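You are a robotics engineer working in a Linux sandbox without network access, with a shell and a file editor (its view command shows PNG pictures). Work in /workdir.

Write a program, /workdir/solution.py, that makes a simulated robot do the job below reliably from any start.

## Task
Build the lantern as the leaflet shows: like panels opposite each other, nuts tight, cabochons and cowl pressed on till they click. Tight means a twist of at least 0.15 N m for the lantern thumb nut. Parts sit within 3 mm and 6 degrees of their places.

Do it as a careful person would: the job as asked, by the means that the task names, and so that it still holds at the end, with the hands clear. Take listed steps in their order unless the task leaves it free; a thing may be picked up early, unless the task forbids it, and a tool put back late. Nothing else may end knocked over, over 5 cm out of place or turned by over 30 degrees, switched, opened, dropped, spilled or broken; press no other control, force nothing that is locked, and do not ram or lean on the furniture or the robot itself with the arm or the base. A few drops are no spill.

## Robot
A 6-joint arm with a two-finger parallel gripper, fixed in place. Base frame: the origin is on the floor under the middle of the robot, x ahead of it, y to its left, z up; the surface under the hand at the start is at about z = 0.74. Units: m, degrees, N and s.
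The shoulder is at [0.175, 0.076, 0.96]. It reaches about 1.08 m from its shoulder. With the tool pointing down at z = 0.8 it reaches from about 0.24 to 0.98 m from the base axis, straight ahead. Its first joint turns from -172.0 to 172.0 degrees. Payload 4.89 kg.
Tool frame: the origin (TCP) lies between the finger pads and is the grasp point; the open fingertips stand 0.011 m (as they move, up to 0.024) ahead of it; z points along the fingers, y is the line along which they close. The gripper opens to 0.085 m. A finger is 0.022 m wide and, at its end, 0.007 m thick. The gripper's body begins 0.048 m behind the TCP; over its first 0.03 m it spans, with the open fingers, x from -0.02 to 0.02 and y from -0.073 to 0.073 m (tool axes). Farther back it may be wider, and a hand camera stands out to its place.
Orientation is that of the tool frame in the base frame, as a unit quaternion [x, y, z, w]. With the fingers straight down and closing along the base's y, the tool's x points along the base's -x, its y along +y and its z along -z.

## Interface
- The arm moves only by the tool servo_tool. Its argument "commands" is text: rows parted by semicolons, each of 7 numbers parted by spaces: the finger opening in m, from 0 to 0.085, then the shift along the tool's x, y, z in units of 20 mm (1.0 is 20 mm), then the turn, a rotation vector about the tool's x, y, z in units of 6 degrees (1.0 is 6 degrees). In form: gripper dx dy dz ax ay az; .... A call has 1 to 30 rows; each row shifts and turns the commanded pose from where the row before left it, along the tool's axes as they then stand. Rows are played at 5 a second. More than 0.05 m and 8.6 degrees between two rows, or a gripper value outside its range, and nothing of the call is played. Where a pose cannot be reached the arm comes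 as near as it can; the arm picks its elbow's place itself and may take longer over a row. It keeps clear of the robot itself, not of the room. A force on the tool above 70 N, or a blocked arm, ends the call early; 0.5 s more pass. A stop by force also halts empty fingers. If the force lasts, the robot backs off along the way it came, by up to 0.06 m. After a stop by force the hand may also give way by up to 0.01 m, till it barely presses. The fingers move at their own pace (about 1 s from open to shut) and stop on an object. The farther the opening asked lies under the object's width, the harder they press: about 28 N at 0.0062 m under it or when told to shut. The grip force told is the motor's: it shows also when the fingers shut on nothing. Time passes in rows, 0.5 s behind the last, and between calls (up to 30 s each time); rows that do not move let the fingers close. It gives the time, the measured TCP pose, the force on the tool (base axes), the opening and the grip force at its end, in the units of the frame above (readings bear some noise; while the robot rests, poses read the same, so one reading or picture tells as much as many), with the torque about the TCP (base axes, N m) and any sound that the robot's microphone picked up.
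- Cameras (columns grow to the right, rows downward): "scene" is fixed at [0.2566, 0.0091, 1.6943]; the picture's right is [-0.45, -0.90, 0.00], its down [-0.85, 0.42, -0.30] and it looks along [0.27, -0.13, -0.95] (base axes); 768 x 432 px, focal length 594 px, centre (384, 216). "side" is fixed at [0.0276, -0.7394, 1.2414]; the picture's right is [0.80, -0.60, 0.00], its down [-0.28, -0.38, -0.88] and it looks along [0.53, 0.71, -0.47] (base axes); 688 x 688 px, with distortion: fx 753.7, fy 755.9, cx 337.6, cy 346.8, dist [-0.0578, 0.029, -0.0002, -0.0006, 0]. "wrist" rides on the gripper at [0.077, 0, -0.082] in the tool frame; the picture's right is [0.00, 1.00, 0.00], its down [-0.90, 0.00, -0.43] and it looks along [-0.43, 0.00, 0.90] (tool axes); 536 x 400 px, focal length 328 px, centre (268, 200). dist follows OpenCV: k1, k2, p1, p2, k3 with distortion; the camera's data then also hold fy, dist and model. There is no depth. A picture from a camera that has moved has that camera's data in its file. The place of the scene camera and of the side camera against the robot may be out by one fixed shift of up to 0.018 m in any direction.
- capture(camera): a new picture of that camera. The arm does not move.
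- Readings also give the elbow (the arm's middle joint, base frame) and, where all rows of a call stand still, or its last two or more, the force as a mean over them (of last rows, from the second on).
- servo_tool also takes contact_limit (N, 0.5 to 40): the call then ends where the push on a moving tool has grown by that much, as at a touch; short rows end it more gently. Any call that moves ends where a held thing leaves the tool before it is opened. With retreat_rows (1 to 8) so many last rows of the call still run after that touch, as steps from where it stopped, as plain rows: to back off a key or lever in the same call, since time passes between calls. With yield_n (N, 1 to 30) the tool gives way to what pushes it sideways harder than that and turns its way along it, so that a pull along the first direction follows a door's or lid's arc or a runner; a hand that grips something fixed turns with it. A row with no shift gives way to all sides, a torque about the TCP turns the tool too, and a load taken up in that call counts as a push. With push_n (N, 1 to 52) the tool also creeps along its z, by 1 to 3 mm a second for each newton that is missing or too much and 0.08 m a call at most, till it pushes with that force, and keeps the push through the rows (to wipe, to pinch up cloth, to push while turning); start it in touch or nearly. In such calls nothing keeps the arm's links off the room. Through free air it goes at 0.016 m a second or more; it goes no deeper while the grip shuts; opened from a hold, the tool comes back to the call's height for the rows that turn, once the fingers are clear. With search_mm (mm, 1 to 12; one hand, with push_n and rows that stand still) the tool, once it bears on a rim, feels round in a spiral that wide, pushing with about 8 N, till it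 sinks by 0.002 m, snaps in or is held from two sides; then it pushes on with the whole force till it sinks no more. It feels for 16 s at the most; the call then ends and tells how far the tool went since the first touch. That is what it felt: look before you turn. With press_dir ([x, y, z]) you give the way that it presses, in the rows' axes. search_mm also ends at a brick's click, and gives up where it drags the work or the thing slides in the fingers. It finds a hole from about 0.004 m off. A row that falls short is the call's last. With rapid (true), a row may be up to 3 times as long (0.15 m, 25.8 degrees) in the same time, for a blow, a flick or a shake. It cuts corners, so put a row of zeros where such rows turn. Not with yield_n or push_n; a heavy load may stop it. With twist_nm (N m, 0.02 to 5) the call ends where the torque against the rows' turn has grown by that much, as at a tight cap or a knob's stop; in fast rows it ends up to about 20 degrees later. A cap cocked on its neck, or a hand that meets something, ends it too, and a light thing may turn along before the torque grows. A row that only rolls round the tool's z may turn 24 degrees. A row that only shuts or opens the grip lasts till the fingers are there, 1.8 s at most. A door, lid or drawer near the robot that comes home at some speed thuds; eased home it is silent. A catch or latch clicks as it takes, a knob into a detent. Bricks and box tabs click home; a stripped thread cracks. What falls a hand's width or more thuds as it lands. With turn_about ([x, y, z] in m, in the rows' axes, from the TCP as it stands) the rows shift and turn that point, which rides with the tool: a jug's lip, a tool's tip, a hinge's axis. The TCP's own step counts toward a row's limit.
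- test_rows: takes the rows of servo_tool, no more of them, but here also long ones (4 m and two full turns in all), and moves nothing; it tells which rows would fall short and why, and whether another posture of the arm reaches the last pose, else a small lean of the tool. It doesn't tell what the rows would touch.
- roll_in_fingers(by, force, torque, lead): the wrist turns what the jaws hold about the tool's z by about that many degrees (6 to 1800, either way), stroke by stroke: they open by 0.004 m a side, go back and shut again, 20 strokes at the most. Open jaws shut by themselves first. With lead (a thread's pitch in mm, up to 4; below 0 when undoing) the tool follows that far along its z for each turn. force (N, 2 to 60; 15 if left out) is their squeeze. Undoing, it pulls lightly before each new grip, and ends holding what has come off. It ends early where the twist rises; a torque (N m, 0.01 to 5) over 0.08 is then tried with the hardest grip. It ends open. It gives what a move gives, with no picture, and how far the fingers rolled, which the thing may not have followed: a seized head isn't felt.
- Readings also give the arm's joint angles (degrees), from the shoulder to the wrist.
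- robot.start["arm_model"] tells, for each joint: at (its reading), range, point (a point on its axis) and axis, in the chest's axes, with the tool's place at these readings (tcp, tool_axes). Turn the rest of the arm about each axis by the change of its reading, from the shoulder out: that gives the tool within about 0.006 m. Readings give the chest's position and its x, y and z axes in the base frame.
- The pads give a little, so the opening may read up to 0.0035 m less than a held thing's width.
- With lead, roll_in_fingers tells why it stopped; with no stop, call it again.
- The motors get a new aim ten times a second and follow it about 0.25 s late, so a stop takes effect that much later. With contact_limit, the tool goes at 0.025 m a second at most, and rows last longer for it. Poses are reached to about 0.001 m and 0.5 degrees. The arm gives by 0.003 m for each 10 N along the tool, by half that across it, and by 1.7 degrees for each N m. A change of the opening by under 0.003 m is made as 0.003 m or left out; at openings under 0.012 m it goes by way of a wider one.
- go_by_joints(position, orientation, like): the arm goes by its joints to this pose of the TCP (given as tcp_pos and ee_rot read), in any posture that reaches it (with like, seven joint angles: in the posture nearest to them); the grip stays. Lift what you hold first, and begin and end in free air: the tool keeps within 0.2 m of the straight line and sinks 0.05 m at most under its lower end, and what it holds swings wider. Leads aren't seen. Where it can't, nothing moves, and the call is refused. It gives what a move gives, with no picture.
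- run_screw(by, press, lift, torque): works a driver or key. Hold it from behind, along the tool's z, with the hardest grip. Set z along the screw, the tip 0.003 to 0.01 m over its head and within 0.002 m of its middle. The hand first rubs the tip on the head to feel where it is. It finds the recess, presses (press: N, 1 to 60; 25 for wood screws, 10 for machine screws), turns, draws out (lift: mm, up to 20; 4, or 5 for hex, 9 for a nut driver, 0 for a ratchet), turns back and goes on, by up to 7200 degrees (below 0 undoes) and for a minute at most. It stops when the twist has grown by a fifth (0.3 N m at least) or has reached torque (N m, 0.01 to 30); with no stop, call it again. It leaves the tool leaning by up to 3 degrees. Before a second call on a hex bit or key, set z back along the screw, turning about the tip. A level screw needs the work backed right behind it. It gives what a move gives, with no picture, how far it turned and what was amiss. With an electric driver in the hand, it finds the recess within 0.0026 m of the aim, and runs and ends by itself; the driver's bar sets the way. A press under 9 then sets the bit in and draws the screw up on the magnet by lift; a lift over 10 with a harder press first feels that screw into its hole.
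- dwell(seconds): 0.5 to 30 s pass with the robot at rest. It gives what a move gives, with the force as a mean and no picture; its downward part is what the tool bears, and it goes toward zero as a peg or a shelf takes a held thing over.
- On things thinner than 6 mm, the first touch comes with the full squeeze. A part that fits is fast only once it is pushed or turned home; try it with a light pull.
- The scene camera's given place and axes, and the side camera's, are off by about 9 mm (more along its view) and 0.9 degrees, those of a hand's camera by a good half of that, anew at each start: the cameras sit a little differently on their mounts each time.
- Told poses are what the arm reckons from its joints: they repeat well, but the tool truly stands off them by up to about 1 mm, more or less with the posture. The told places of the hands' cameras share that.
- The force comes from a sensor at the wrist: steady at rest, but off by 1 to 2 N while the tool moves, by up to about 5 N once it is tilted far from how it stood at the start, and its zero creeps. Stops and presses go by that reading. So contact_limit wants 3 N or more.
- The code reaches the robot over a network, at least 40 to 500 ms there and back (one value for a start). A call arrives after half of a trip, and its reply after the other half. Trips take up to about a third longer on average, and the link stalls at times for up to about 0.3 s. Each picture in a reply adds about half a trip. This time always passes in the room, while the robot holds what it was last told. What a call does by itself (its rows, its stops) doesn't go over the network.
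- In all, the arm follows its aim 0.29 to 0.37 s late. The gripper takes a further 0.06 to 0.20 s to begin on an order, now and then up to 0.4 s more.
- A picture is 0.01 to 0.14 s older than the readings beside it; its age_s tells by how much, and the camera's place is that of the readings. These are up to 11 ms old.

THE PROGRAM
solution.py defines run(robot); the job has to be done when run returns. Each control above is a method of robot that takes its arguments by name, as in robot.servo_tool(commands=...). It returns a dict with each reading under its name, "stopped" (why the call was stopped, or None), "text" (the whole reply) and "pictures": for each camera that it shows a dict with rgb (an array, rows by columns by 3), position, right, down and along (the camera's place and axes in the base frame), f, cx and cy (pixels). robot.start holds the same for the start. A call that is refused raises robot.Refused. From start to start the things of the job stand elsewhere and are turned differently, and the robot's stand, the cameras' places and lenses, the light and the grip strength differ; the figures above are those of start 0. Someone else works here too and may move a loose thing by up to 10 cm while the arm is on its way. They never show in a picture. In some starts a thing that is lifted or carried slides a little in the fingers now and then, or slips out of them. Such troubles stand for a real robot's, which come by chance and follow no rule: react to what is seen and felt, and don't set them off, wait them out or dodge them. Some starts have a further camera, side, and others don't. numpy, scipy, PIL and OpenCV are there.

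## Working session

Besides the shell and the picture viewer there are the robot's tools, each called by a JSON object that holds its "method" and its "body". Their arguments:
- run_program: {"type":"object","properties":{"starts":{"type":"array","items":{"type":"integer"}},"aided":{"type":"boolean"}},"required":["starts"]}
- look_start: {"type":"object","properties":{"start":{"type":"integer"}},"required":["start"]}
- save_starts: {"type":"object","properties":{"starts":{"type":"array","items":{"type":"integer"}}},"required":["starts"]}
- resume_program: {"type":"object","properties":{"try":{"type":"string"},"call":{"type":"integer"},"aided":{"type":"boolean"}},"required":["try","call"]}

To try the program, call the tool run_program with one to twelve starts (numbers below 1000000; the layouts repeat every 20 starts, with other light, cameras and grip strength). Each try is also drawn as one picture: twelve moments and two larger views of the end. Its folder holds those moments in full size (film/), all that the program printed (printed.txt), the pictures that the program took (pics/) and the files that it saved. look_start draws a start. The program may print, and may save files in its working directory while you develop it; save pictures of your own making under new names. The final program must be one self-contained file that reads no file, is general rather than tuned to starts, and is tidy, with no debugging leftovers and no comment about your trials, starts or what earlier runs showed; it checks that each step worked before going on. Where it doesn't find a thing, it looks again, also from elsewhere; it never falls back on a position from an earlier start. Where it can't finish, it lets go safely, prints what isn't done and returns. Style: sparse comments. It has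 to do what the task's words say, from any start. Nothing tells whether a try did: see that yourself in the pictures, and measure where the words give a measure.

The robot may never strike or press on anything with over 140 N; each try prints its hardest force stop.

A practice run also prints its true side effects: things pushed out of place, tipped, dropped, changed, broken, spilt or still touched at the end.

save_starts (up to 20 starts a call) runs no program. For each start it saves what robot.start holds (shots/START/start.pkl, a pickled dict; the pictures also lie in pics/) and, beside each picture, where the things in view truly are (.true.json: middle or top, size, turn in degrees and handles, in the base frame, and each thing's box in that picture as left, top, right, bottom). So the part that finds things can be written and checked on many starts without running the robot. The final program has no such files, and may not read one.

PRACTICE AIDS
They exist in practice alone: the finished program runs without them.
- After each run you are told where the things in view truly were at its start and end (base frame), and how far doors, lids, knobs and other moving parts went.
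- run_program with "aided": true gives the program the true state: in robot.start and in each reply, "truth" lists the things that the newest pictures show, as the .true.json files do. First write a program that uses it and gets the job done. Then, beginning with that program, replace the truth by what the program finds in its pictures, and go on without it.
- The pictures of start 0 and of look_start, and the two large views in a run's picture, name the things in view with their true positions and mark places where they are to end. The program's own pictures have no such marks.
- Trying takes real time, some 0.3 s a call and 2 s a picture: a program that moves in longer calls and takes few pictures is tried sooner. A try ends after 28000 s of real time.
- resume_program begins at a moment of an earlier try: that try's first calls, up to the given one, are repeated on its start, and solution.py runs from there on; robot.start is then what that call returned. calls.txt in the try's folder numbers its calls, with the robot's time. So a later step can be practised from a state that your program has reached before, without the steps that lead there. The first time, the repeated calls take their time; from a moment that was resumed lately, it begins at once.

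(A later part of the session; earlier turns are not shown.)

View /workdir/w/a.png

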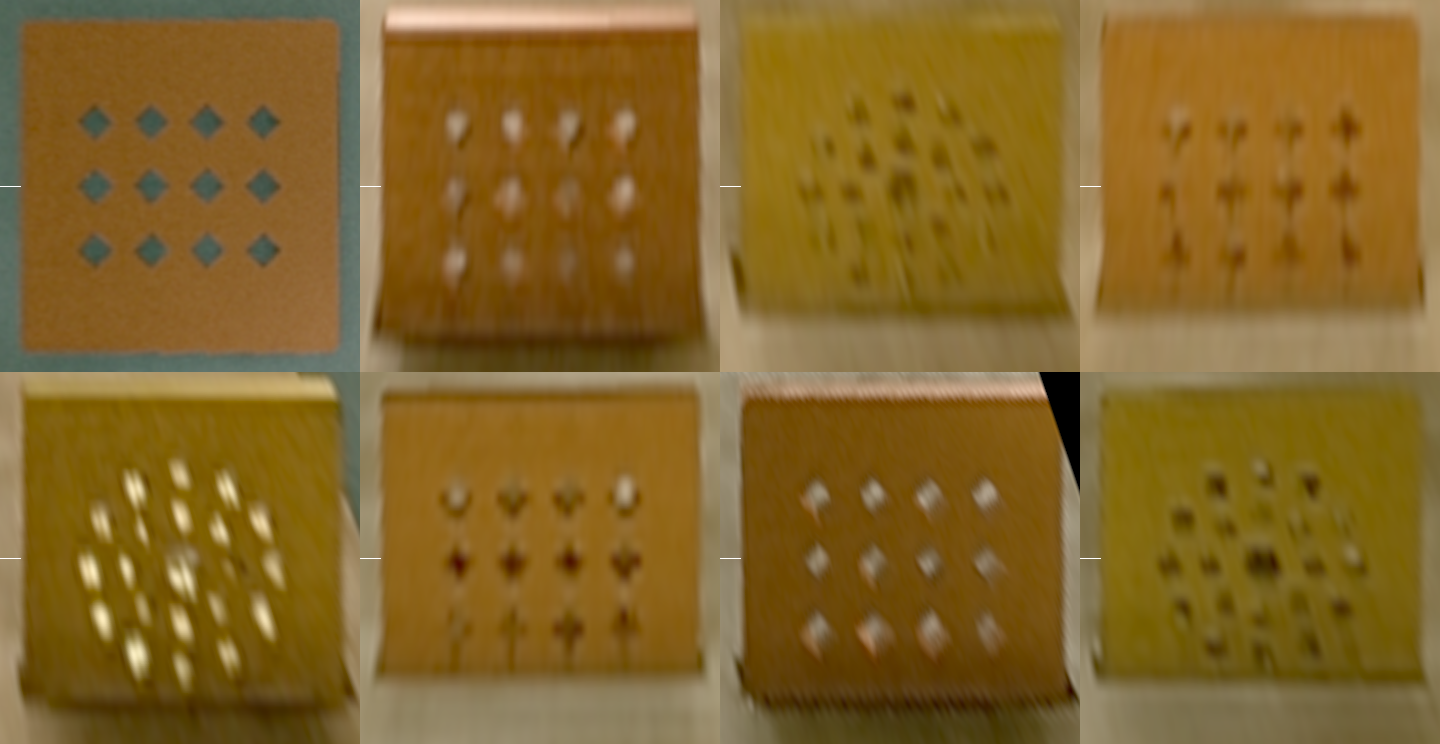

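```bash
cd /workdir/w && cp -r src src_019 && ls . src && wc -l src/*.py && cat src/a_shapes.py src/b_vision.py
```

```text
.:
T.pkl
a.png
ann.py
b.png
build.sh
col.py
dev.py
dev2.py
dev3.py
dump.py
e1.py
g1.py
geo.py
m0.png
m1.png
m2.png
m3.png
mkres.py
mkx.py
mm.py
mont.py
mount0.pkl
mounts.pkl
o0.txt
o1.txt
par0.pkl
px.py
px0.pkl
px1.pkl
src
src_011
src_015
src_018
src_019
stock0.pkl
stock1.pkl
sub.py
t1.py
t10.py
t11.py
t12.py
t13.py
t14.py
t15.py
t16.py
t17.py
t18.py
t19.py
t2.py
t20.py
t21.py
t22.py
t23.py
t24.py
t25.py
t26.py
t27.py
t28.py
t29.py
t3.py
t30.py
t4.py
t5.py
t6.py
t7.py
t8.py
t9.py
x_a.py
x_res.py
x_side.py
xlib.py

src:
a_shapes.py
b_vision.py
c_find.py
d_arm.py
e_job.py
z_dev.py
  204 src/a_shapes.py
  258 src/b_vision.py
  291 src/c_find.py
  165 src/d_arm.py
  639 src/e_job.py
    6 src/z_dev.py
 1563 total
"""Builds the lantern kit, guided by the wrist camera and the wrist force.

Lengths are in mm, angles in degrees and forces in N, except at the robot's interface.
"""
from collections import namedtuple
from functools import cache, cached_property
from itertools import islice, product

import cv2
import numpy as np
from scipy.optimize import least_squares
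from scipy.spatial import ConvexHull
from scipy.spatial.transform import Rotation

UP = np.array([0.0, 0.0, 1.0])
CORNERS = np.array([(1, 1), (-1, 1), (-1, -1), (1, -1)], float)
SIDES = np.array([(1, 0), (0, 1), (-1, 0), (0, -1)], float)


def turn(axis, angle):
    return Rotation.from_euler(axis, angle, degrees=True).as_matrix()


def twist(vector):
    return Rotation.from_rotvec(vector, degrees=True).as_matrix()


def heading(rot):
    return np.degrees(np.arctan2(rot[1, 0], rot[0, 0]))


def wrap(angle, period=360):
    return (angle + period / 2) % period - period / 2


def norm(v):
    return np.linalg.norm(v, axis=-1)


# ---------------------------------------------------------------- shapes

def edge(a, b, left, right):
    """Rows of point, tangent and the normals of the two faces that meet there."""
    n = max(1, round(norm(b - a) / 2))
    points = a + (b - a) * (np.arange(n)[:, None] + 0.5) / n
    return np.hstack([points, np.tile([*(b - a) / norm(b - a), *left, *right], (n, 1))])


def ring(radius, z, at=(0, 0), n=32):
    a = (np.arange(n) + 0.5) * 2 * np.pi / n
    return np.column_stack([at[0] + radius * np.cos(a), at[1] + radius * np.sin(a), np.full(n, z)])


def mark(loop, facing=UP):
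    """The outline of a hole or a pocket in a face."""
    return np.vstack([edge(a, b, facing, facing) for a, b in zip(loop, np.roll(loop, 1, 0))])


def moved_edges(edges, pose):
    return np.hstack([pose.world(edges[:, :3]), (edges[:, 3:].reshape(-1, 3) @ pose.rot.T).reshape(-1, 9)])


class Solid:
    """A convex solid."""

    def __init__(self, corners):
        self.corners = np.array(corners, float)
        hull = ConvexHull(self.corners)
        normals = hull.equations[:, :3]
        self.planes = np.unique(hull.equations.round(5), axis=0)
        self.edges = np.vstack([
            edge(*self.corners[np.delete(hull.simplices[i], k)], normals[i], normals[j])
            for i, row in enumerate(hull.neighbors) for k, j in enumerate(row)
            if j > i and normals[i] @ normals[j] < 0.9999])
        self.middle = self.corners.mean(0)
        self.reach = norm(self.corners - self.middle).max()

    def moved(self, pose):
        return Solid(pose.world(self.corners))

    def distance(self, points):
        return (points @ self.planes[:, :3].T + self.planes[:, 3]).max(1)

    def hides(self, points, eye, grow):
        ray = eye - points
        hidden = norm(np.cross(ray, self.middle - points)) < (self.reach + grow) * norm(ray)
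        height = points[hidden] @ self.planes[:, :3].T + self.planes[:, 3] - grow
        slope = ray[hidden] @ self.planes[:, :3].T + 1e-9
        t = -height / slope
        hidden[hidden] = np.where(slope < 0, t, 0).max(1).clip(0) < np.where(slope > 0, t, 1).min(1)
        return hidden


def block(x, y, z):
    return Solid([(a, b, c) for a in x for b in y for c in z])


def box(half_x, half_y, z0, z1):
    return block((-half_x, half_x), (-half_y, half_y), (z0, z1))


def lathe(*profile, at=(0, 0), n=32):
    return Solid(np.vstack([ring(r, z, at, n) for r, z in profile]))


class Shape:
    def __init__(self, colour, solids, marks=()):
        self.colour = colour
        self.solids, self.marks = solids, list(marks)
        self.edges = np.vstack([s.edges for s in solids] + self.marks)
        self.corners = np.vstack([s.corners for s in solids])
        self.skin = self.edges[np.unique(self.edges[:, :3] // 2.5, axis=0, return_index=True)[1], :3]
        self.middle = (self.corners.min(0) + self.corners.max(0)) / 2
        self.reach = norm(self.corners - self.middle).max()
        main = solids[0]
        picks = main.edges[np.linspace(0, len(main.edges) - 1, 60).astype(int), :3]
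        self.inside = main.middle + (picks - main.middle) * np.resize([0.8, 0.55, 0.7], 60)[:, None]


def dome(radius, height, z, start):
    angles = np.radians(np.arange(start, 86, 21))
    return lathe(*zip(radius * np.cos(angles), z + height * np.sin(angles)), n=24)


ROD_PITCH, RING_PITCH = 45, 44
PLATE, TRAY, SOCKET = 14, 14, 10
SHAPES = {
    'base': Shape('brass', [box(62.1, 62.1, -PLATE, -0.6), lathe((13, -0.6), (13, 21.9))]
                  + [lathe((2.9, -0.6), (2.9, 98.9), at=c * ROD_PITCH, n=12) for c in CORNERS],
                  [mark(ring(5, 21.9, n=16))] + [mark(ring(13.3, -0.6, c * ROD_PITCH, 4)) for c in CORNERS]),
    'cup': Shape('copper', [lathe((21.9, 10), (21.9, 19.6)), lathe((4.8, 0), (4.8, 10), n=12)], [mark(ring(20, 19.6))]),
    'light': Shape('white', [lathe((18.8, 0), (18.8, 15.6))]),
    'post': Shape('black', [box(8, 8, 0, 88)]),
    'panel': Shape('metal', [box(39.5, 0.6, 0, 83)]),
    'roof': Shape('copper', [box(58, 58, 0, 2), lathe((20.6, 2), (20.6, 22.7))],
                  [mark(ring(17, 22.7))] + [mark(ring(3.6, 2, c * ROD_PITCH, 12)) for c in CORNERS]),
    'nut': Shape('brass', [lathe((12, 4), (12, 14)), lathe((6.8, 0), (6.8, 4), n=20)],
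                 [mark(ring(3.2, 14, n=12)), mark(ring(3.2, 0, n=12), -UP)]),
    'cabochon': Shape('blue', [dome(7.1, 3.7, 11.3, 0), lathe((8, 0), (8, 11.2), n=24)]),
    'cowl': Shape('brass', [lathe((23.8, 5.8), (23.8, 13.4), (3, 25.5)), lathe((16.8, 0), (16.8, 5.8)),
                            dome(6.8, 6.8, 31, -84)]),
}


class Thing:
    """A shape at a pose."""

    def __init__(self, kind, pos, rot=None, shape=None):
        self.kind = kind
        self.shape = shape or SHAPES[kind]
        self.pos = np.array(pos, float)
        self.rot = np.eye(3) if rot is None else rot
        self.metal = None

    def at(self, pos, rot=None):
        return Thing(self.kind, pos, self.rot if rot is None else rot, self.shape)

    def carried_by(self, pos, rot):
        return self.at(pos + rot @ self.pos, rot @ self.rot)

    def seen_from(self, pos, rot):
        return self.at((self.pos - pos) @ rot, rot.T @ self.rot)

    def world(self, points):
        return points @ self.rot.T + self.pos

    def local(self, points):
        return (points - self.pos) @ self.rot

    @property
    def middle(self):
        return self.world(self.shape.middle)

    @property
    def tilt(self):
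        return np.degrees(np.arccos(np.clip(self.rot[2, 2], -1, 1)))

    @property
    def bottom(self):
        return self.world(self.shape.corners)[:, 2].min()

    @property
    def top(self):
        return self.world(self.shape.corners)[:, 2].max()

    def hides(self, points, eye, grow):
        points, eye = self.local(points), self.local(eye)
        return np.any([s.hides(points, eye, grow) for s in self.shape.solids], axis=0)

    def distance(self, points):
        return np.min([s.distance(self.local(points)) for s in self.shape.solids], axis=0)

    def outline(self, eye):
        """Points and tangents of the edges that show from eye."""
        e = self.shape.edges
        sight = self.local(eye) - e[:, :3]
        left, right = (sight * e[:, 6:9]).sum(1) > 0, (sight * e[:, 9:]).sum(1) > 0
        bend = (e[:, 6:9] * e[:, 9:]).sum(1)
        e = e[(left != right) | (left & ((bend < 0.6) | (bend > 0.99995)))]
        points, tangents = self.world(e[:, :3]), e[:, 3:6] @ self.rot.T
        shown = ~self.hides(points, eye, -0.2)
        return points[shown], tangents[shown]


# ---------------------------------------------------------------- the hand

CAMERA_AT = np.array([77.0, 0.0, -82.0])
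CAMERA_ALONG = np.array([-0.43, 0.0, 0.903])
DOWN = np.diag([-1.0, 1.0, -1.0])


def tip_reach(opening):
    """How far the fingertips stand ahead of the TCP; they swing on a parallelogram."""
    return np.sqrt(57.5 ** 2 - (opening / 2 - 5.5) ** 2) - 33


def tool(yaw, tilt=0):
    """The tool's axes; a tilt over 0 raises the camera's side."""
    return turn('z', yaw) @ DOWN @ turn('y', tilt)


def finger_corners(inner, outer):
    tip, y = tip_reach(inner), outer / 2
    parts = [(11, [(inner / 2, tip), (y + 7.5, tip), (y + 7.5, tip - 46), (inner / 2, tip - 46)]),
             (9, [(y + 6, tip - 13), (y + 9, tip - 15), (y + 14, tip - 38), (y + 6, tip - 46)]),
             (19, [(y + 4, tip - 48), (y + 20, tip - 40), (y + 27, tip - 46), (73, -48), (73, -80), (y + 4, -80)])]
    return [np.array([(x, side * y, z) for x in (-half, half) for y, z in outline])
            for half, outline in parts for side in (1, -1)]


@cache
def fingers(opening):
    return Shape('black', [Solid(c) for c in finger_corners(opening, opening)])


@cache
def swept_hand(inner, outer):
    """The room that the hand takes up as it comes in along its z and closes from outer to inner."""
    solids = [Solid(np.vstack([c, c - 60 * UP])) for c in finger_corners(inner, outer)]
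    return Shape('black', solids + [box(20, 73, -110, -48), lathe((62, -330), (62, -120), (40, -72), n=12),
                                    block((30, 100), (-32, 32), (-130, -62))])


def clearance(hand, things):
    gaps = [50]
    for thing in things:
        if norm(thing.middle - hand.middle) < thing.shape.reach + hand.shape.reach:
            gaps.append(hand.distance(thing.world(thing.shape.skin)).min())
            gaps.append(thing.distance(hand.world(hand.shape.corners)).min())
    return min(gaps)


# ---------------------------------------------------------------- pictures

TABLE_GREEN = np.array([60, 76, 64])


def white_balance(views):
    """The gains that give the table its usual green."""
    pixels = np.vstack([cv2.blur(view.rgb, (8, 8))[::8, ::8].reshape(-1, 3) for view in views])
    r, g, b = pixels.T
    table = pixels[(g > 0.96 * r) & (g > 0.9 * b) & (g > 25) & (g < 130)]
    gains = TABLE_GREEN / np.median(table, axis=0) if len(table) else np.ones(3)
    return (gains / gains[1]) ** 0.9


def colour_classes(rgb, gains):
    rgb = cv2.GaussianBlur(rgb, (0, 0), 0.7)
    r, g, b = np.moveaxis(rgb * gains + 6, 2, 0)
    red, blue, light = np.log(r / g), np.log(b / g), np.maximum(np.maximum(r, g), b)
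    dark, glare = light < 42, rgb[..., 0] > 230
    copper = ~dark & ((red > 0.26 - 0.12 * blue) | (glare & (red > 0.1) & (red > -0.7 * blue)))
    brass = ~dark & ~copper & (((red > 0.05) & ((blue < -1.25) | (0.9 * g - b > 38))) | (glare & (blue < -0.12)))
    green = (red < -0.08) & (blue < 0.05) & (light > 20)
    classes = dict(copper=copper, brass=brass, metal=brass | copper, green=green, black=dark & ~green,
                   white=(light > 70) & (red > -0.08) & (red < 0.19) & (abs(blue) < 0.24),
                   blue=(blue > 0.2) & (red < -0.1) & (b > 28),
                   wood=~dark & ~copper & ~brass & (red > 0.08) & (blue < -0.24))
    return {name: mask.astype(np.uint8) for name, mask in classes.items()}


def sample(image, uv, how=cv2.INTER_LINEAR):
    uv = np.asarray(uv, np.float32)
    if not uv.size:
        return np.zeros(uv.shape[:-1] + image.shape[2:], image.dtype)
    flat = uv.reshape(-1, uv.shape[-2], 2)
    return cv2.remap(image, flat, None, how).reshape(uv.shape[:-1] + image.shape[2:])


class View:
    """A wrist picture. mount corrects the camera's told place (mm) and axes (degrees), gains its colour cast."""

    def __init__(self, picture, mount, gains, hand):
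        self.mount, self.gains, self.hand = mount, gains, hand
        self.told_eye = 1000 * np.array(picture['position'])
        self.told_axes = Rotation.from_matrix(np.array([picture[k] for k in ('right', 'down', 'along')]).T).as_matrix()
        self.focal = picture['f']
        self.centre = np.array([picture['cx'], picture['cy']]) - 0.5
        self.rgb = np.asarray(picture['rgb'], np.float32)
        self.size = np.array(self.rgb.shape[1::-1])
        self.tone = 16 * np.sqrt(cv2.GaussianBlur(self.rgb, (0, 0), 0.6) + 12)
        gx, gy = (cv2.Sobel(self.tone, -1, *order, scale=1 / 8) for order in ((1, 0), (0, 1)))
        xx, yy, xy = (cv2.GaussianBlur(p.sum(2), (0, 0), 0.6) for p in (gx * gx, gy * gy, gx * gy))
        self.grain = np.dstack([xx - yy, 2 * xy]) / (xx + yy + 30)[..., None]

    @cached_property
    def colours(self):
        return colour_classes(self.rgb, self.gains)

    def camera(self, mount=None):
        mount = self.mount if mount is None else mount
        return self.told_eye + self.told_axes @ mount[:3], self.told_axes @ twist(mount[3:])

    def project(self, points, mount=None):
        eye, axes = self.camera(mount)
        q = (points - eye) @ axes
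        return self.centre + self.focal * q[..., :2] / q[..., 2:].clip(1)

    def shows(self, points, others=()):
        uv, eye = self.project(points), self.camera()[0]
        shown = ((uv > 3) & (uv < self.size - 4)).all(1)
        for other in (self.hand, *others):
            ray = eye - points[shown]
            if (norm(np.cross(ray, other.middle - points[shown])) < other.shape.reach * norm(ray)).any():
                shown[shown] = ~other.hides(points[shown], eye, 0.4)
        return shown

    def edges_of(self, thing, others=()):
        """The thing's visible edge points, with their pixels and their normals in the picture."""
        points, tangents = thing.outline(self.camera()[0])
        uv = self.project(points)
        keep = np.unique((uv // 2.5) @ [1, 4096], return_index=True)[1]
        keep = keep[self.shows(points[keep], others)]
        points, uv = points[keep], uv[keep]
        along = self.project(points + 0.1 * tangents[keep]) - uv
        return points, uv, along[:, ::-1] * [1, -1] / (norm(along)[:, None] + 1e-9)

    def agreement(self, uv, normals):
        """How well the picture's edges at uv run across the normals, from -1 to 1."""
        nx, ny = normals.T
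        return (sample(self.grain, uv) * np.column_stack([nx * nx - ny * ny, 2 * nx * ny])).sum(-1)

    def nearest_edges(self, uv, normals, reach):
        steps = np.arange(-reach - 1, reach + 1.01, 0.25)
        line = uv[:, None] + steps[:, None] * normals[:, None]
        along = normals[:, None, ::-1] * [1, -1]
        profile = sum(sample(self.tone, line + k * along, cv2.INTER_CUBIC) for k in (-1, 0, 1)) / 3
        rise, steps = norm(profile[:, 6:] - profile[:, :-6]), steps[4:-4]
        peak = (rise[:, 1:-1] >= rise[:, :-2]) & (rise[:, 1:-1] > rise[:, 2:])
        merit = peak * rise[:, 1:-1] * np.exp(-0.5 * (steps / reach) ** 2)
        best = merit.argmax(1)
        return uv + steps[best, None] * normals, merit.max(1) > 5


# ---------------------------------------------------------------- fitting

def refine(thing, views, others, slack, reaches=(2.5, 1.5, 1.2), mount=None):
    """Lays the thing's edges on the pictures' edges.

    slack is how far the pose may be out: shifts along and turns about the base frame's axes, 0 for fixed.
    If the cameras' mount is given, it is fitted too, in place.
    """
    slack = np.concatenate([slack, np.zeros(6) if mount is None else [8, 8, 8, 1, 1, 1]])
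    free, x = slack > 0, np.zeros(12)
    first_mount = views[0].mount.copy()

    def posed(x):
        rot = twist(x[3:6])
        return thing.at(thing.middle + x[:3] + rot @ (thing.pos - thing.middle), rot @ thing.rot)

    def misses(values):
        y = np.zeros(12)
        y[free] = values
        now = posed(y)
        return np.concatenate([((view.project(now.world(points), first_mount + y[6:]) - found) * normals).sum(1)
                               for view, points, found, normals in matches])

    for reach in reaches:
        now, matches = posed(x), []
        for view in views:
            points, uv, normals = view.edges_of(now, others)
            if len(points):
                found, good = view.nearest_edges(uv, normals, reach)
                matches.append((view, now.local(points[good]), found[good], normals[good]))
        if sum(len(m[1]) for m in matches) < 12:
            break
        values = x[free]
        slopes = np.column_stack([misses(values + 0.01 * e) for e in np.eye(len(values))])
        miss = misses(values)
        slopes, step = (slopes - miss[:, None]) / 0.01, np.zeros(len(values))
        for _ in range(6):
            weighted = slopes.T / (1 + ((miss + slopes @ step) / (0.3 * reach)) ** 2)
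            step = -np.linalg.solve(weighted @ slopes + np.diag(2 / slack[free] ** 2),
                                    weighted @ miss + 2 * values / slack[free] ** 2)
        x[free] = values + step
        if mount is not None:
            mount[:] = first_mount + x[6:]
    return posed(x)


def scan(thing, views, others, shifts):
    """Scores the thing at each of the shifts: its edges' agreement, its share of the right colour, the points used."""
    edges, colour, count, inside_count = np.zeros(len(shifts)), np.zeros(len(shifts)), 0, 0
    for view in views:
        points, _, normals = view.edges_of(thing, others)
        stride = 1 + len(points) * len(shifts) // 150000
        if len(points):
            edges += stride * view.agreement(view.project(points[::stride] + shifts[:, None]), normals[::stride]).sum(1)
            count += len(points)
        inside = thing.world(thing.shape.inside)
        inside = inside[view.shows(inside, others)]
        if len(inside):
            colour += sample(view.colours[thing.shape.colour], view.project(inside + shifts[:, None]),
                             cv2.INTER_NEAREST).sum(1)
            inside_count += len(inside)
    return edges / (count + 10), colour / (inside_count + 1), count


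def merit(edges, colour):
    return edges * np.minimum(1, 0.2 + 1.1 * colour)


def score(thing, views, others):
    edges, colour, _ = scan(thing, views, others, np.zeros((1, 3)))
    return merit(edges, colour)[0]


def grid(reach, step):
    a = np.arange(-round(reach / step), round(reach / step) + 1) * step
    shifts = np.stack(np.meshgrid(a, a, [0.0]), -1).reshape(-1, 3)
    return shifts[norm(shifts) <= reach + 1e-6]


def best_of(guesses, views, others, shifts, keep=1):
    """The best few of the guesses, each at its best shift."""
    ranked = []
    for guess in guesses:
        merits = merit(*scan(guess, views, others, shifts)[:2])
        ranked.append((merits.max(), guess.at(guess.pos + shifts[merits.argmax()])))
    return [thing for _, thing in sorted(ranked, key=lambda r: -r[0])[:keep]]


def calibrate(base, views):
    """Fits the camera's mount to views of the base from several sides. Returns the base's pose."""
    mount, marks, sightings = views[0].mount, base.shape.corners[::5], []
    for view in views:
        if view.shows(base.world(marks)).mean() > 0.7:
            guess = best_of([base.at(base.pos, turn('z', a) @ base.rot) for a in (-1.5, 0, 1.5)], [view], [], grid(36, 1.5))[0]
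            seen = refine(guess, [view], [], [3, 3, 10, 1, 1, 1], (8, 6, 4, 2.5, 1.5))
            if score(seen, [view], []) > 0.3:
                sightings.append((view, view.project(seen.world(marks))))

    def misses(x):
        points = base.at(base.pos + x[:3], turn('z', x[3]) @ base.rot).world(marks)
        return np.concatenate([(v.project(points, x[4:]) - uv).ravel() for v, uv in sightings] + [x[4:7] / 2, x[7:] * 4])

    x = least_squares(misses, np.r_[0, 0, 0, 0, mount], loss='soft_l1').x
    mount[:] = x[4:]
    base = base.at(base.pos + x[:3], turn('z', x[3]) @ base.rot)
    return refine(base, views, [], [2, 2, 2, 0, 0, 1], (2.5, 1.5, 1.2, 1.2, 1.2), mount)
```

```bash
cd /workdir/w && cat src/c_find.py
```

```text
# ---------------------------------------------------------------- finding things

CELL = 2.0
FIELD = np.stack(np.meshgrid(np.arange(160, 1000, CELL), np.arange(-860, 560, CELL), indexing='ij'), -1)
SHOULDER = np.array([60.0, 0.0, 960.0])
IN_REACH = norm(FIELD - SHOULDER[:2]) < 1000

# Per kind: the height and the radius at which its colour shows best, and the tilts at which it can come to rest.
LOOKS = {'base': (0, 55, ()), 'roof': (2, 50, ()), 'cowl': (15, 22, (125,)), 'cup': (10, 19, (30, 90, 180)),
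         'light': (14, 16, (90,)), 'nut': (11, 10, (42, 90, 180)), 'cabochon': (11, 6, (90, 135, 180)),
         'post': (70, 8, (90,)), 'panel': (35, 24, (90,))}
TALL = ('post', 'panel')
SURE, LIKELY = 0.47, 0.36


def coverage(views, colour, z, covered=()):
    """A map of the level z: the share of the views that show the colour at each cell."""
    points = np.dstack([FIELD, np.full(FIELD.shape[:2], z)])
    hits, seen = np.zeros((2, *FIELD.shape[:2]), np.float32)
    for view in views:
        free = np.ones(view.size[::-1], np.uint8)
        for thing in (view.hand, *covered):
            for solid in thing.shape.solids:
                uv = view.project(thing.world(solid.corners)).clip(-5000, 5000)
                cv2.fillConvexPoly(free, cv2.convexHull(uv.round().astype(np.int32)), 0)
        free, uv = cv2.erode(free, np.ones((5, 5), np.uint8)), view.project(points)
        hits += sample(view.colours[colour] * free, uv, cv2.INTER_NEAREST)
        seen += sample(free, uv, cv2.INTER_NEAREST)
    return hits / (seen + 0.2)


def disc(radius):
    a = np.arange(-int(radius / CELL), int(radius / CELL) + 1) * CELL
    return (np.hypot(*np.meshgrid(a, a)) <= radius).astype(np.uint8)


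def spots(cover, radius, most):
    """The places where the map holds a patch of about that radius, best first."""
    inner, outer = (cv2.filter2D(cover, -1, disc(r) / disc(r).sum()) for r in (radius, 1.6 * radius + 4))
    response = inner - outer
    places = []
    while len(places) < most and response.max() > 0.07:
        places.append(FIELD[np.unravel_index(response.argmax(), response.shape)])
        response[norm(FIELD - places[-1]) < 1.3 * radius + 3] = 0
    return places


def without_large(cover, size):
    """The map without the patches that are longer than size."""
    _, labels, boxes, _ = cv2.connectedComponentsWithStats((cover > 0.5).astype(np.uint8))
    large = np.r_[False, CELL * boxes[1:, 2:4].max(1) > size][labels]
    return cover * (1 - cv2.dilate(large.astype(np.uint8), disc(10)))


def outlines(mask, opening):
    mask = cv2.morphologyEx(mask.astype(np.uint8), cv2.MORPH_OPEN, disc(opening))
    contours = cv2.findContours(mask, cv2.RETR_EXTERNAL, cv2.CHAIN_APPROX_SIMPLE)[0]
    return [FIELD[c[:, 0, 1], c[:, 0, 0]].astype(np.float32) for c in sorted(contours, key=cv2.contourArea, reverse=True)]


def slab(sides):
    return Shape('wood', [block((sides[0], -sides[2]), (sides[1], -sides[3]), (-TRAY, 0))])


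def find_trays(views, table, covered):
    """The wooden trays: found by their colour, then each side is drawn in to its edge."""
    trays = []
    for outline in outlines(coverage(views, 'wood', table + TRAY, covered) > 0.55, 4):
        middle, size, angle = cv2.minAreaRect(outline)
        if 150 < min(size) and max(size) < 340 and cv2.contourArea(outline) > 0.45 * size[0] * size[1]:
            sides = np.tile(size, 2) / 2
            tray = Thing('tray', [*middle, table + TRAY], turn('z', angle), slab(sides))
            for steps in (np.arange(-8, 4.1, 1), np.arange(-1.5, 1.6, 0.5)):
                for side in np.eye(4):
                    scores = [score(Thing('tray', tray.pos, tray.rot, slab(sides + s * side)), views, covered) for s in steps]
                    sides = sides + steps[np.argmax(scores)] * side
                tray.shape = slab(sides)
                tray = refine(tray, views, covered, [1, 1, 0, 0, 0, 1])
            trays.append(tray)
    return trays


def find_leaflet(views, table):
    """The leaflet, as a wedge that leans back from the near edge of its white."""
    for outline in outlines(coverage(views, 'white', table) > 0.5, 4)[:1]:
        hull = cv2.approxPolyDP(cv2.convexHull(outline), 4, True)[:, 0].astype(float)
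        feet = [(a, b) for a, b in zip(hull, np.roll(hull, 1, 0)) if abs(b[1] - a[1]) > 200]
        if feet:
            a, b = sorted(min(feet, key=lambda f: f[0][0] + f[1][0]), key=lambda p: p[1])
            half = max(215, norm(b - a) / 2)
            wedge = Solid([(x, y, z) for y in (-half, half) for x, z in ((0, 0), (190, 0), (148, 260))])
            yaw = np.degrees(np.arctan2(a[0] - b[0], b[1] - a[1]))
            return [Thing('leaflet', [*(a + b) / 2, table], turn('z', yaw), Shape('white', [wedge]))]
    return []


def resting(kind, xy, rot, level):
    thing = Thing(kind, [0, 0, 0], rot)
    return thing.at([*(xy - thing.middle[:2]), level - thing.bottom])


def foot_towards(part, point):
    """A toppled post or panel looks alike at both ends; its foot is taken to be the end nearer to point."""
    other = part.at(2 * part.middle - part.pos, part.rot @ turn('x', 180))
    return other if part.kind in TALL and part.tilt > 50 and norm(other.pos - point) < norm(part.pos - point) else part


def metal_of(panel, views, others):
    counts = {'brass': 0, 'copper': 0}
    for view in views:
        inside = panel.world(panel.shape.inside)
        uv = view.project(inside[view.shows(inside, others)])
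        for metal in counts:
            counts[metal] += int(sample(view.colours[metal], uv, cv2.INTER_NEAREST).sum())
    return max(counts, key=counts.get)


def clutter(points, views, others):
    """The share of the points that every view of them shows against something other than bare table or tray."""
    seen, bare = np.zeros((2, len(points)), bool)
    for view in views:
        shown = view.shows(points, others)
        seen |= shown
        bare |= shown & (sample(view.colours['wood'] | view.colours['green'], view.project(points), cv2.INTER_NEAREST) > 0)
    return (seen & ~bare).mean()


class Bench:
    """What is known of the table and of the things on it."""

    def __init__(self):
        self.table = 740.0
        self.base = None
        self.fitted = []
        self.loose = []
        self.trays = []
        self.scenery = []
        self.elbow_room = None

    def lantern(self):
        return [self.base] + [part.carried_by(self.base.pos, self.base.rot) for part in self.fitted] if self.base else []

    def whole(self):
        """The lantern as it stands now, as one thing."""
        solids = [s.moved(part) for part in self.fitted for s in part.shape.solids]
        marks = [moved_edges(m, part) for part in self.fitted for m in part.shape.marks]
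        return Thing('base', self.base.pos, self.base.rot,
                     Shape('brass', self.base.shape.solids + solids, self.base.shape.marks + marks))

    def others(self, than=None):
        return [t for t in self.lantern() + self.loose + self.trays if t is not than]

    def level(self, xy):
        """The height of what a thing at xy would stand on."""
        tops = [(t, t.pos[2] + 2 * (t.kind == 'roof')) for t in self.others()
                if t.kind in ('tray', 'base', 'roof') and t.tilt < 5]
        return max([z for t, z in tops if t.distance(np.array([[*xy, z - 1]]))[0] < 0] + [self.table])

    def standing(self, kind, xy):
        """The upright poses of a thing at xy: in its socket on a tray, or free."""
        poses = []
        if kind in ('cup', 'post', 'panel') and self.trays:
            rack = min(self.trays, key=lambda t: norm(t.pos[:2] - xy))
            poses += [resting(kind, xy, turn('z', a) @ rack.rot, rack.pos[2] - SOCKET) for a in (0, 90)]
        if kind not in ('cup', 'panel'):
            yaws = {'roof': range(0, 90, 4), 'post': range(0, 90, 10)}.get(kind, [0])
            poses += [resting(kind, xy, turn('z', a), self.level(xy)) for a in yaws]
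        return poses

    def lying(self, kind, xy):
        """The poses of a thing at xy that leans or has tipped over."""
        if kind in TALL:
            return [resting(kind, xy, turn('z', a) @ turn('x', tilt), self.table + z)
                    for a in range(0, 360, 8) for tilt in range(10, 91, 8) for z in (0, TRAY)]
        return [resting(kind, xy, turn('z', a) @ turn('x', tilt), self.level(xy))
                for tilt in LOOKS[kind][2] for a in range(0, 360, 360 if tilt == 180 else 15)]

    def settle(self, thing, views, others, reaches=(2.5, 1.5, 1.2)):
        """Refines a pose in the ways in which such a thing is free to lie."""
        slack = np.array([2, 2, 0.5, 0, 0, 3.0 * (thing.kind in ('base', 'roof', 'post', 'panel'))])
        if 8 < thing.tilt < 172:
            slack[2:] = 3, 6, 6, 10
        elif thing.kind == 'panel':
            slack[3:5] = 0.2 + 3 * abs(thing.rot[:2, 0])
        return refine(thing, views, others, slack, reaches)

    def way_up(self, thing, views, others):
        """A nut's boss shows only faintly, so a nut that fits nearly as well upside down is so."""
        if thing.kind != 'nut' or 8 < thing.tilt < 172:
            return thing
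        poses = [resting('nut', thing.middle[:2], turn('y', tilt), thing.bottom) for tilt in (0, 180)]
        upright, flipped = (self.settle(best_of([p], views, others, grid(3, 0.6))[0], views, others) for p in poses)
        log('  way up', round(score(upright, views, others) - score(flipped, views, others), 2))
        return upright if score(upright, views, others) - score(flipped, views, others) > 0.12 else flipped

    def identify(self, kind, xy, views, others, reach, tipped=True):
        """The pose of a thing of that kind near xy that best explains the views, and its score."""
        views = [v for v in views if v.shows(np.array([[*xy, self.table + 20]]))[0]]
        best, best_score = None, 0
        # Many things are black, so one view of a post is not enough.
        for poses in (self.standing, self.lying)[:1 + tipped] if len(views) > (kind == 'post') else []:
            wide = tipped and kind in TALL
            for guess in best_of(poses(kind, xy), views, others, grid(reach, max(1, reach / 7)), 10 if wide else 5):
                thing = self.settle(guess, views, others, (8, 6, 4, 2.5, 1.5, 1.2)[0 if wide else 2:])
                good = score(thing, views, others) + 0.03 * (thing.tilt < 5)
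                if good > best_score:
                    best, best_score = thing, good
            if best_score > 0.62:
                break
        return best and self.way_up(best, views, others), best_score

    def find_base(self, views):
        best, best_score = None, 0.25
        for xy in spots(coverage(views, 'brass', self.table + PLATE), LOOKS['base'][1], 3):
            guesses = [Thing('base', [*xy, self.table + PLATE], turn('z', a)) for a in range(0, 90, 4)]
            guess = best_of(guesses, views, [], grid(12, 2))[0]
            base = refine(guess, views, [], [4, 4, 8, 0, 0, 3], (6, 4, 2.5, 1.5))
            if score(base, views, []) > best_score:
                best, best_score = base, score(base, views, [])
        return best

    def slots(self, views, most):
        """Where panels seem to stand on the trays. They are too thin to be found by their colour."""
        places, merits = [], []
        steps = np.stack(np.meshgrid(np.arange(-108, 109, 4), np.arange(-130, 131, 1.5), [0]), -1).reshape(-1, 3)
        for tray in self.trays:
            for guess in self.standing('panel', tray.pos[:2]):
                shifts = steps @ guess.rot.T
                merits.extend(merit(*scan(guess, views, [tray], shifts)[:2]))
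                places.extend(guess.pos[:2] + shifts[:, :2])
        places, merits, best = np.array(places), np.array(merits), []
        while len(best) < most and merits.any():
            best.append(places[merits.argmax()])
            merits[norm(places - best[-1]) < 35] = 0
        return best

    def covers(self, kind, views, heights):
        """A map of where the kind's colour shows at any of the heights over the table, apart from known things."""
        colour = SHAPES[kind].colour
        known = [t for t in self.others() + self.scenery
                 if t.kind not in ('tray', 'base', 'roof') or colour in (t.shape.colour, 'metal') and t.kind != 'tray']
        return np.max([coverage(views, colour, self.table + z, known) for z in heights], axis=0) * IN_REACH

    def patches(self, kind, views, most):
        """Where things of the kind seem to be on the table, the trays or the roof."""
        height, radius, _ = LOOKS[kind]
        cover = self.covers(kind, views, (height, height + TRAY))
        places = spots(without_large(cover, 2 * SHAPES[kind].reach + 55), radius, most)
        for roof in (t for t in self.lantern() if t.kind == 'roof'):
            on_top = [t for t in self.lantern() if t.top > roof.pos[2] + 8 and t.kind not in ('base', 'roof')]
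            cover = coverage(views, SHAPES[kind].colour, roof.pos[2] + height, on_top)
            places += spots(cover * (norm(FIELD - roof.pos[:2]) < 75), radius, 3)
        return places

    def toppled(self, kind, views):
        """The middles of the patches that a tall part would make, however it lies or leans."""
        boxes = [cv2.minAreaRect(o) for o in outlines(self.covers(kind, views, range(2, 70, 8)) > 0.75, 2)]
        return [np.array(middle) for middle, size, _ in boxes if 25 < max(size) < 150][:4]

    def sightings(self, kind, views, wanted):
        """Rounds of poses and scores; toppled posts and panels are looked for only if too few stand."""
        places = self.slots(views, 2 * wanted + 3) if kind == 'panel' else self.patches(kind, views, 2 * wanted + 3)
        yield [self.identify(kind, xy, views, self.others(), max(7, LOOKS[kind][1] / 4), kind not in TALL)
               for xy in places]
        if kind in TALL:
            yield [self.identify(kind, xy, views, self.others(), 18) for xy in self.toppled(kind, views)]

    def is_new(self, thing):
        spacing = 60 if thing.kind == 'panel' else max(12, LOOKS[thing.kind][1])
        return all(norm(thing.middle - t.middle) > (spacing if t.kind == thing.kind else 12) for t in self.others())

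    def take_stock(self, kind, views, wanted):
        """Adds up to wanted things of that kind to the loose ones. Tipped ones get a closer look before they are taken."""
        for found in self.sightings(kind, views, wanted) if wanted > 0 else []:
            for thing, good in sorted(found, key=lambda f: -f[1]):
                log('  found', kind, thing.pos, round(thing.tilt), round(good, 2), self.is_new(thing)) if good > 0.3 else 0
                if good > LIKELY and (good > SURE or kind not in TALL and 8 < thing.tilt < 172) and self.is_new(thing):
                    thing.metal = metal_of(thing, views, self.others()) if kind == 'panel' else None
                    self.loose.append(thing)
                    wanted -= 1
                    if not wanted:
                        return

    def map_table(self, views):
        trays = find_trays(views, self.table, self.lantern() + self.scenery)
        if len(trays) >= len(self.trays):
            self.trays = trays
        bare = (coverage(views, 'green', self.table) > 0.45).astype(np.uint8)
        self.elbow_room = CELL * cv2.distanceTransform(np.pad(bare, 1), cv2.DIST_L2, 5)[1:-1, 1:-1]
```

```bash
cd /workdir/w && cat src/d_arm.py src/z_dev.py
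```

```text
# ---------------------------------------------------------------- the arm

GIVE = 0.4  # mm per N along the tool


class Setback(Exception):
    """A step did not work; it can be tried again."""


class Arm:
    """Moves the tool in the base frame, keeping track of the pose that it was last told."""

    def __init__(self, robot):
        self.robot = robot
        self.reading = robot.start
        self.mount, self.gains = np.zeros(6), np.ones(3)
        self.opening = min(85, self.width)
        self.clicked = False
        self.aim, self.aim_rot = self.pos, self.rot

    @property
    def pos(self):
        return 1000 * np.array(self.reading['tcp_pos'])

    @property
    def rot(self):
        return Rotation.from_quat(self.reading['ee_rot']).as_matrix()

    @property
    def width(self):
        return 1000 * self.reading['width']

    @property
    def force(self):
        return np.array(self.reading['ft_force'])

    def call(self, control, **arguments):
        try:
            return getattr(self.robot, control)(**arguments)
        except self.robot.Refused as refusal:
            raise Setback(f'the robot refused: {refusal}') from refusal

    def play(self, rows, **options):
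        """Plays rows of a shift and a turn, in the tool's axes. Returns why they were stopped, if they were."""
        for first in range(0, len(rows), 30):
            text = ';'.join(' '.join(f'{x:.5f}' for x in (self.opening / 1000, *row[:3] / 20, *row[3:] / 6))
                            for row in rows[first:first + 30])
            self.reading = self.call('servo_tool', commands=text, **options)
            heard = str(self.reading.get('heard'))
            self.clicked |= 'snap' in heard or 'click' in heard
            log('  heard', heard) if heard != 'None' else 0
            if self.reading['stopped']:
                return self.reading['stopped']
        return None

    def follow(self, legs, rot=None, still=1, **options):
        """Goes through legs of a place and a row length; the turn to rot is spread over the longest leg."""
        starts = [self.aim] + [np.asarray(pos, float) for pos, _ in legs]
        longest = np.argmax(norm(np.diff(starts, axis=0)))
        rows, now = [], self.aim_rot
        for i, (pos, step) in enumerate(legs):
            shift, spin = pos - starts[i], np.zeros(3)
            if i == longest and rot is not None:
                spin = Rotation.from_matrix(now.T @ rot).as_rotvec(degrees=True)
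            n = int(np.ceil(max(norm(shift) / step, norm(spin) / 8.4, 1) - 1e-6))
            for _ in range(n):
                rows.append(np.r_[shift @ now, spin] / n)
                now = now @ twist(spin / n)
        stopped = self.play(rows + [np.zeros(6)] * still, **options)
        if stopped and 'contact_limit' in options and rot is None:
            way = (starts[-1] - starts[0]) / (norm(starts[-1] - starts[0]) + 1e-9)
            self.aim = starts[0] + way * (way @ (self.pos - starts[0]))
            if norm(self.aim - self.pos) > 3:
                self.take_up()
        elif stopped:
            self.take_up()
        else:
            self.aim, self.aim_rot = starts[-1], now
        return stopped

    def take_up(self):
        self.aim, self.aim_rot = self.pos, self.rot

    def move(self, pos, rot=None, step=45, **options):
        """A move through free air. Its last row is short, which makes it end true."""
        pos = np.asarray(pos, float)
        for _ in range(2):
            way = pos - self.aim
            legs = [(pos - 2 * way / norm(way), step), (pos, step)] if norm(way) > 10 else [(pos, step)]
            stopped = self.follow(legs, rot, **options)
            if stopped:
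                raise Setback(stopped)
            if norm(self.pos - pos) < 2.5:
                self.aim = (self.aim + self.pos) / 2
                lag = Rotation.from_matrix(self.aim_rot.T @ self.rot).as_rotvec(degrees=True)
                self.aim_rot = self.aim_rot @ twist(lag / 2)
                return
            log('  MISSED', self.pos - pos, self.force)
            self.take_up()
            if norm(self.force) > 12:
                break
        raise Setback('the arm did not get there')

    def creep(self, pos, rot=None):
        """A move near things, which ends at a touch."""
        self.move(pos, rot, step=12, contact_limit=8)

    def push(self, force, **options):
        """Pushes along the fingers, then takes the load off the arm."""
        stopped = self.play([np.zeros(6)] * 8, push_n=force, **options)
        log('  pushed', force, options, self.pos - self.aim, self.force, 'snap' * self.clicked, (stopped or '')[:60])
        for _ in range(3):
            if self.force[2] > 4:
                self.play([np.r_[0, 0, -GIVE * (self.force[2] - 2), 0, 0, 0], np.zeros(6), np.zeros(6)])
        self.take_up()

    def swing(self, pos, rot):
        """Like move, but wide turns are made upright and never through the end of the last joint's range."""
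        (yaw, tilt), (new_yaw, new_tilt) = tool_angles(self.aim_rot), tool_angles(rot)
        if abs(new_yaw - yaw) > 20 and abs(tilt) > 25:
            self.move(self.aim, tool(yaw))
        if abs(new_yaw - yaw) > 170:
            self.move((self.aim + pos) / 2, tool((yaw + new_yaw) / 2))
        if abs(new_yaw - yaw) > 20 and abs(new_tilt) > 25:
            self.move(pos, tool(new_yaw))
        self.move(pos, rot)

    def set_opening(self, opening):
        self.opening = float(np.clip(opening, 0, 85))
        self.play([np.zeros(6)] * 2)

    def screw(self, torque):
        """Turns a nut down for a while. Returns whether the twist rose to the torque."""
        self.reading = self.call('roll_in_fingers', by=1440, force=15, torque=torque, lead=1.0)
        self.take_up()
        self.opening = min(85, self.width)
        log('  rolled', self.reading.get('fingers rolled'), self.reading['stopped'], self.pos, tool_angles(self.rot), self.reading['t'])
        return 'twist' in (self.reading['stopped'] or '')

    def look(self):
        picture = self.call('capture', camera='wrist')['pictures']['wrist']
        log('look', round(self.width, 1))
        return View(picture, self.mount, self.gains, Thing('hand', self.pos, self.rot, fingers(round(self.width))))


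def tool_angles(rot):
    return np.degrees([np.arctan2(-rot[0, 1], rot[1, 1]), np.arctan2(rot[2, 0], -rot[2, 2])])


def wrist_fits(pos, rot, things):
    """Whether the arm reaches a tool pose with its wrist's links clear of the things."""
    centre = pos - 242 * rot[:, 2]
    out = (centre - SHOULDER)[:2]
    bearing = np.arctan2(out[1], out[0]) - np.arcsin(134 / max(140, norm(out)))
    side = np.array([-np.sin(bearing), np.cos(bearing), 0])
    back = np.cross(side, rot[:, 2])
    if norm(back) < 0.35:
        return False
    back /= norm(back)
    links = centre + np.array([(0, 0), (100, 0), (100, -65), (100, -130)]) @ [back, side]
    roll = np.degrees(np.arctan2(back @ rot[:, 1], back @ rot[:, 0]))
    return (abs(roll) < 160 and abs(tool_angles(rot)[0] + np.degrees(-bearing)) < 180
            and 200 < norm(links[-1] - SHOULDER) < 790 and all(t.distance(links).min() > 62 for t in things))




def log(*a):
    np.set_printoptions(suppress=True, linewidth=200)
    with open('log.txt', 'a') as f:
        print(*[np.round(x, 2) if isinstance(x, (np.ndarray, np.floating, float)) else x for x in a], file=f)
```

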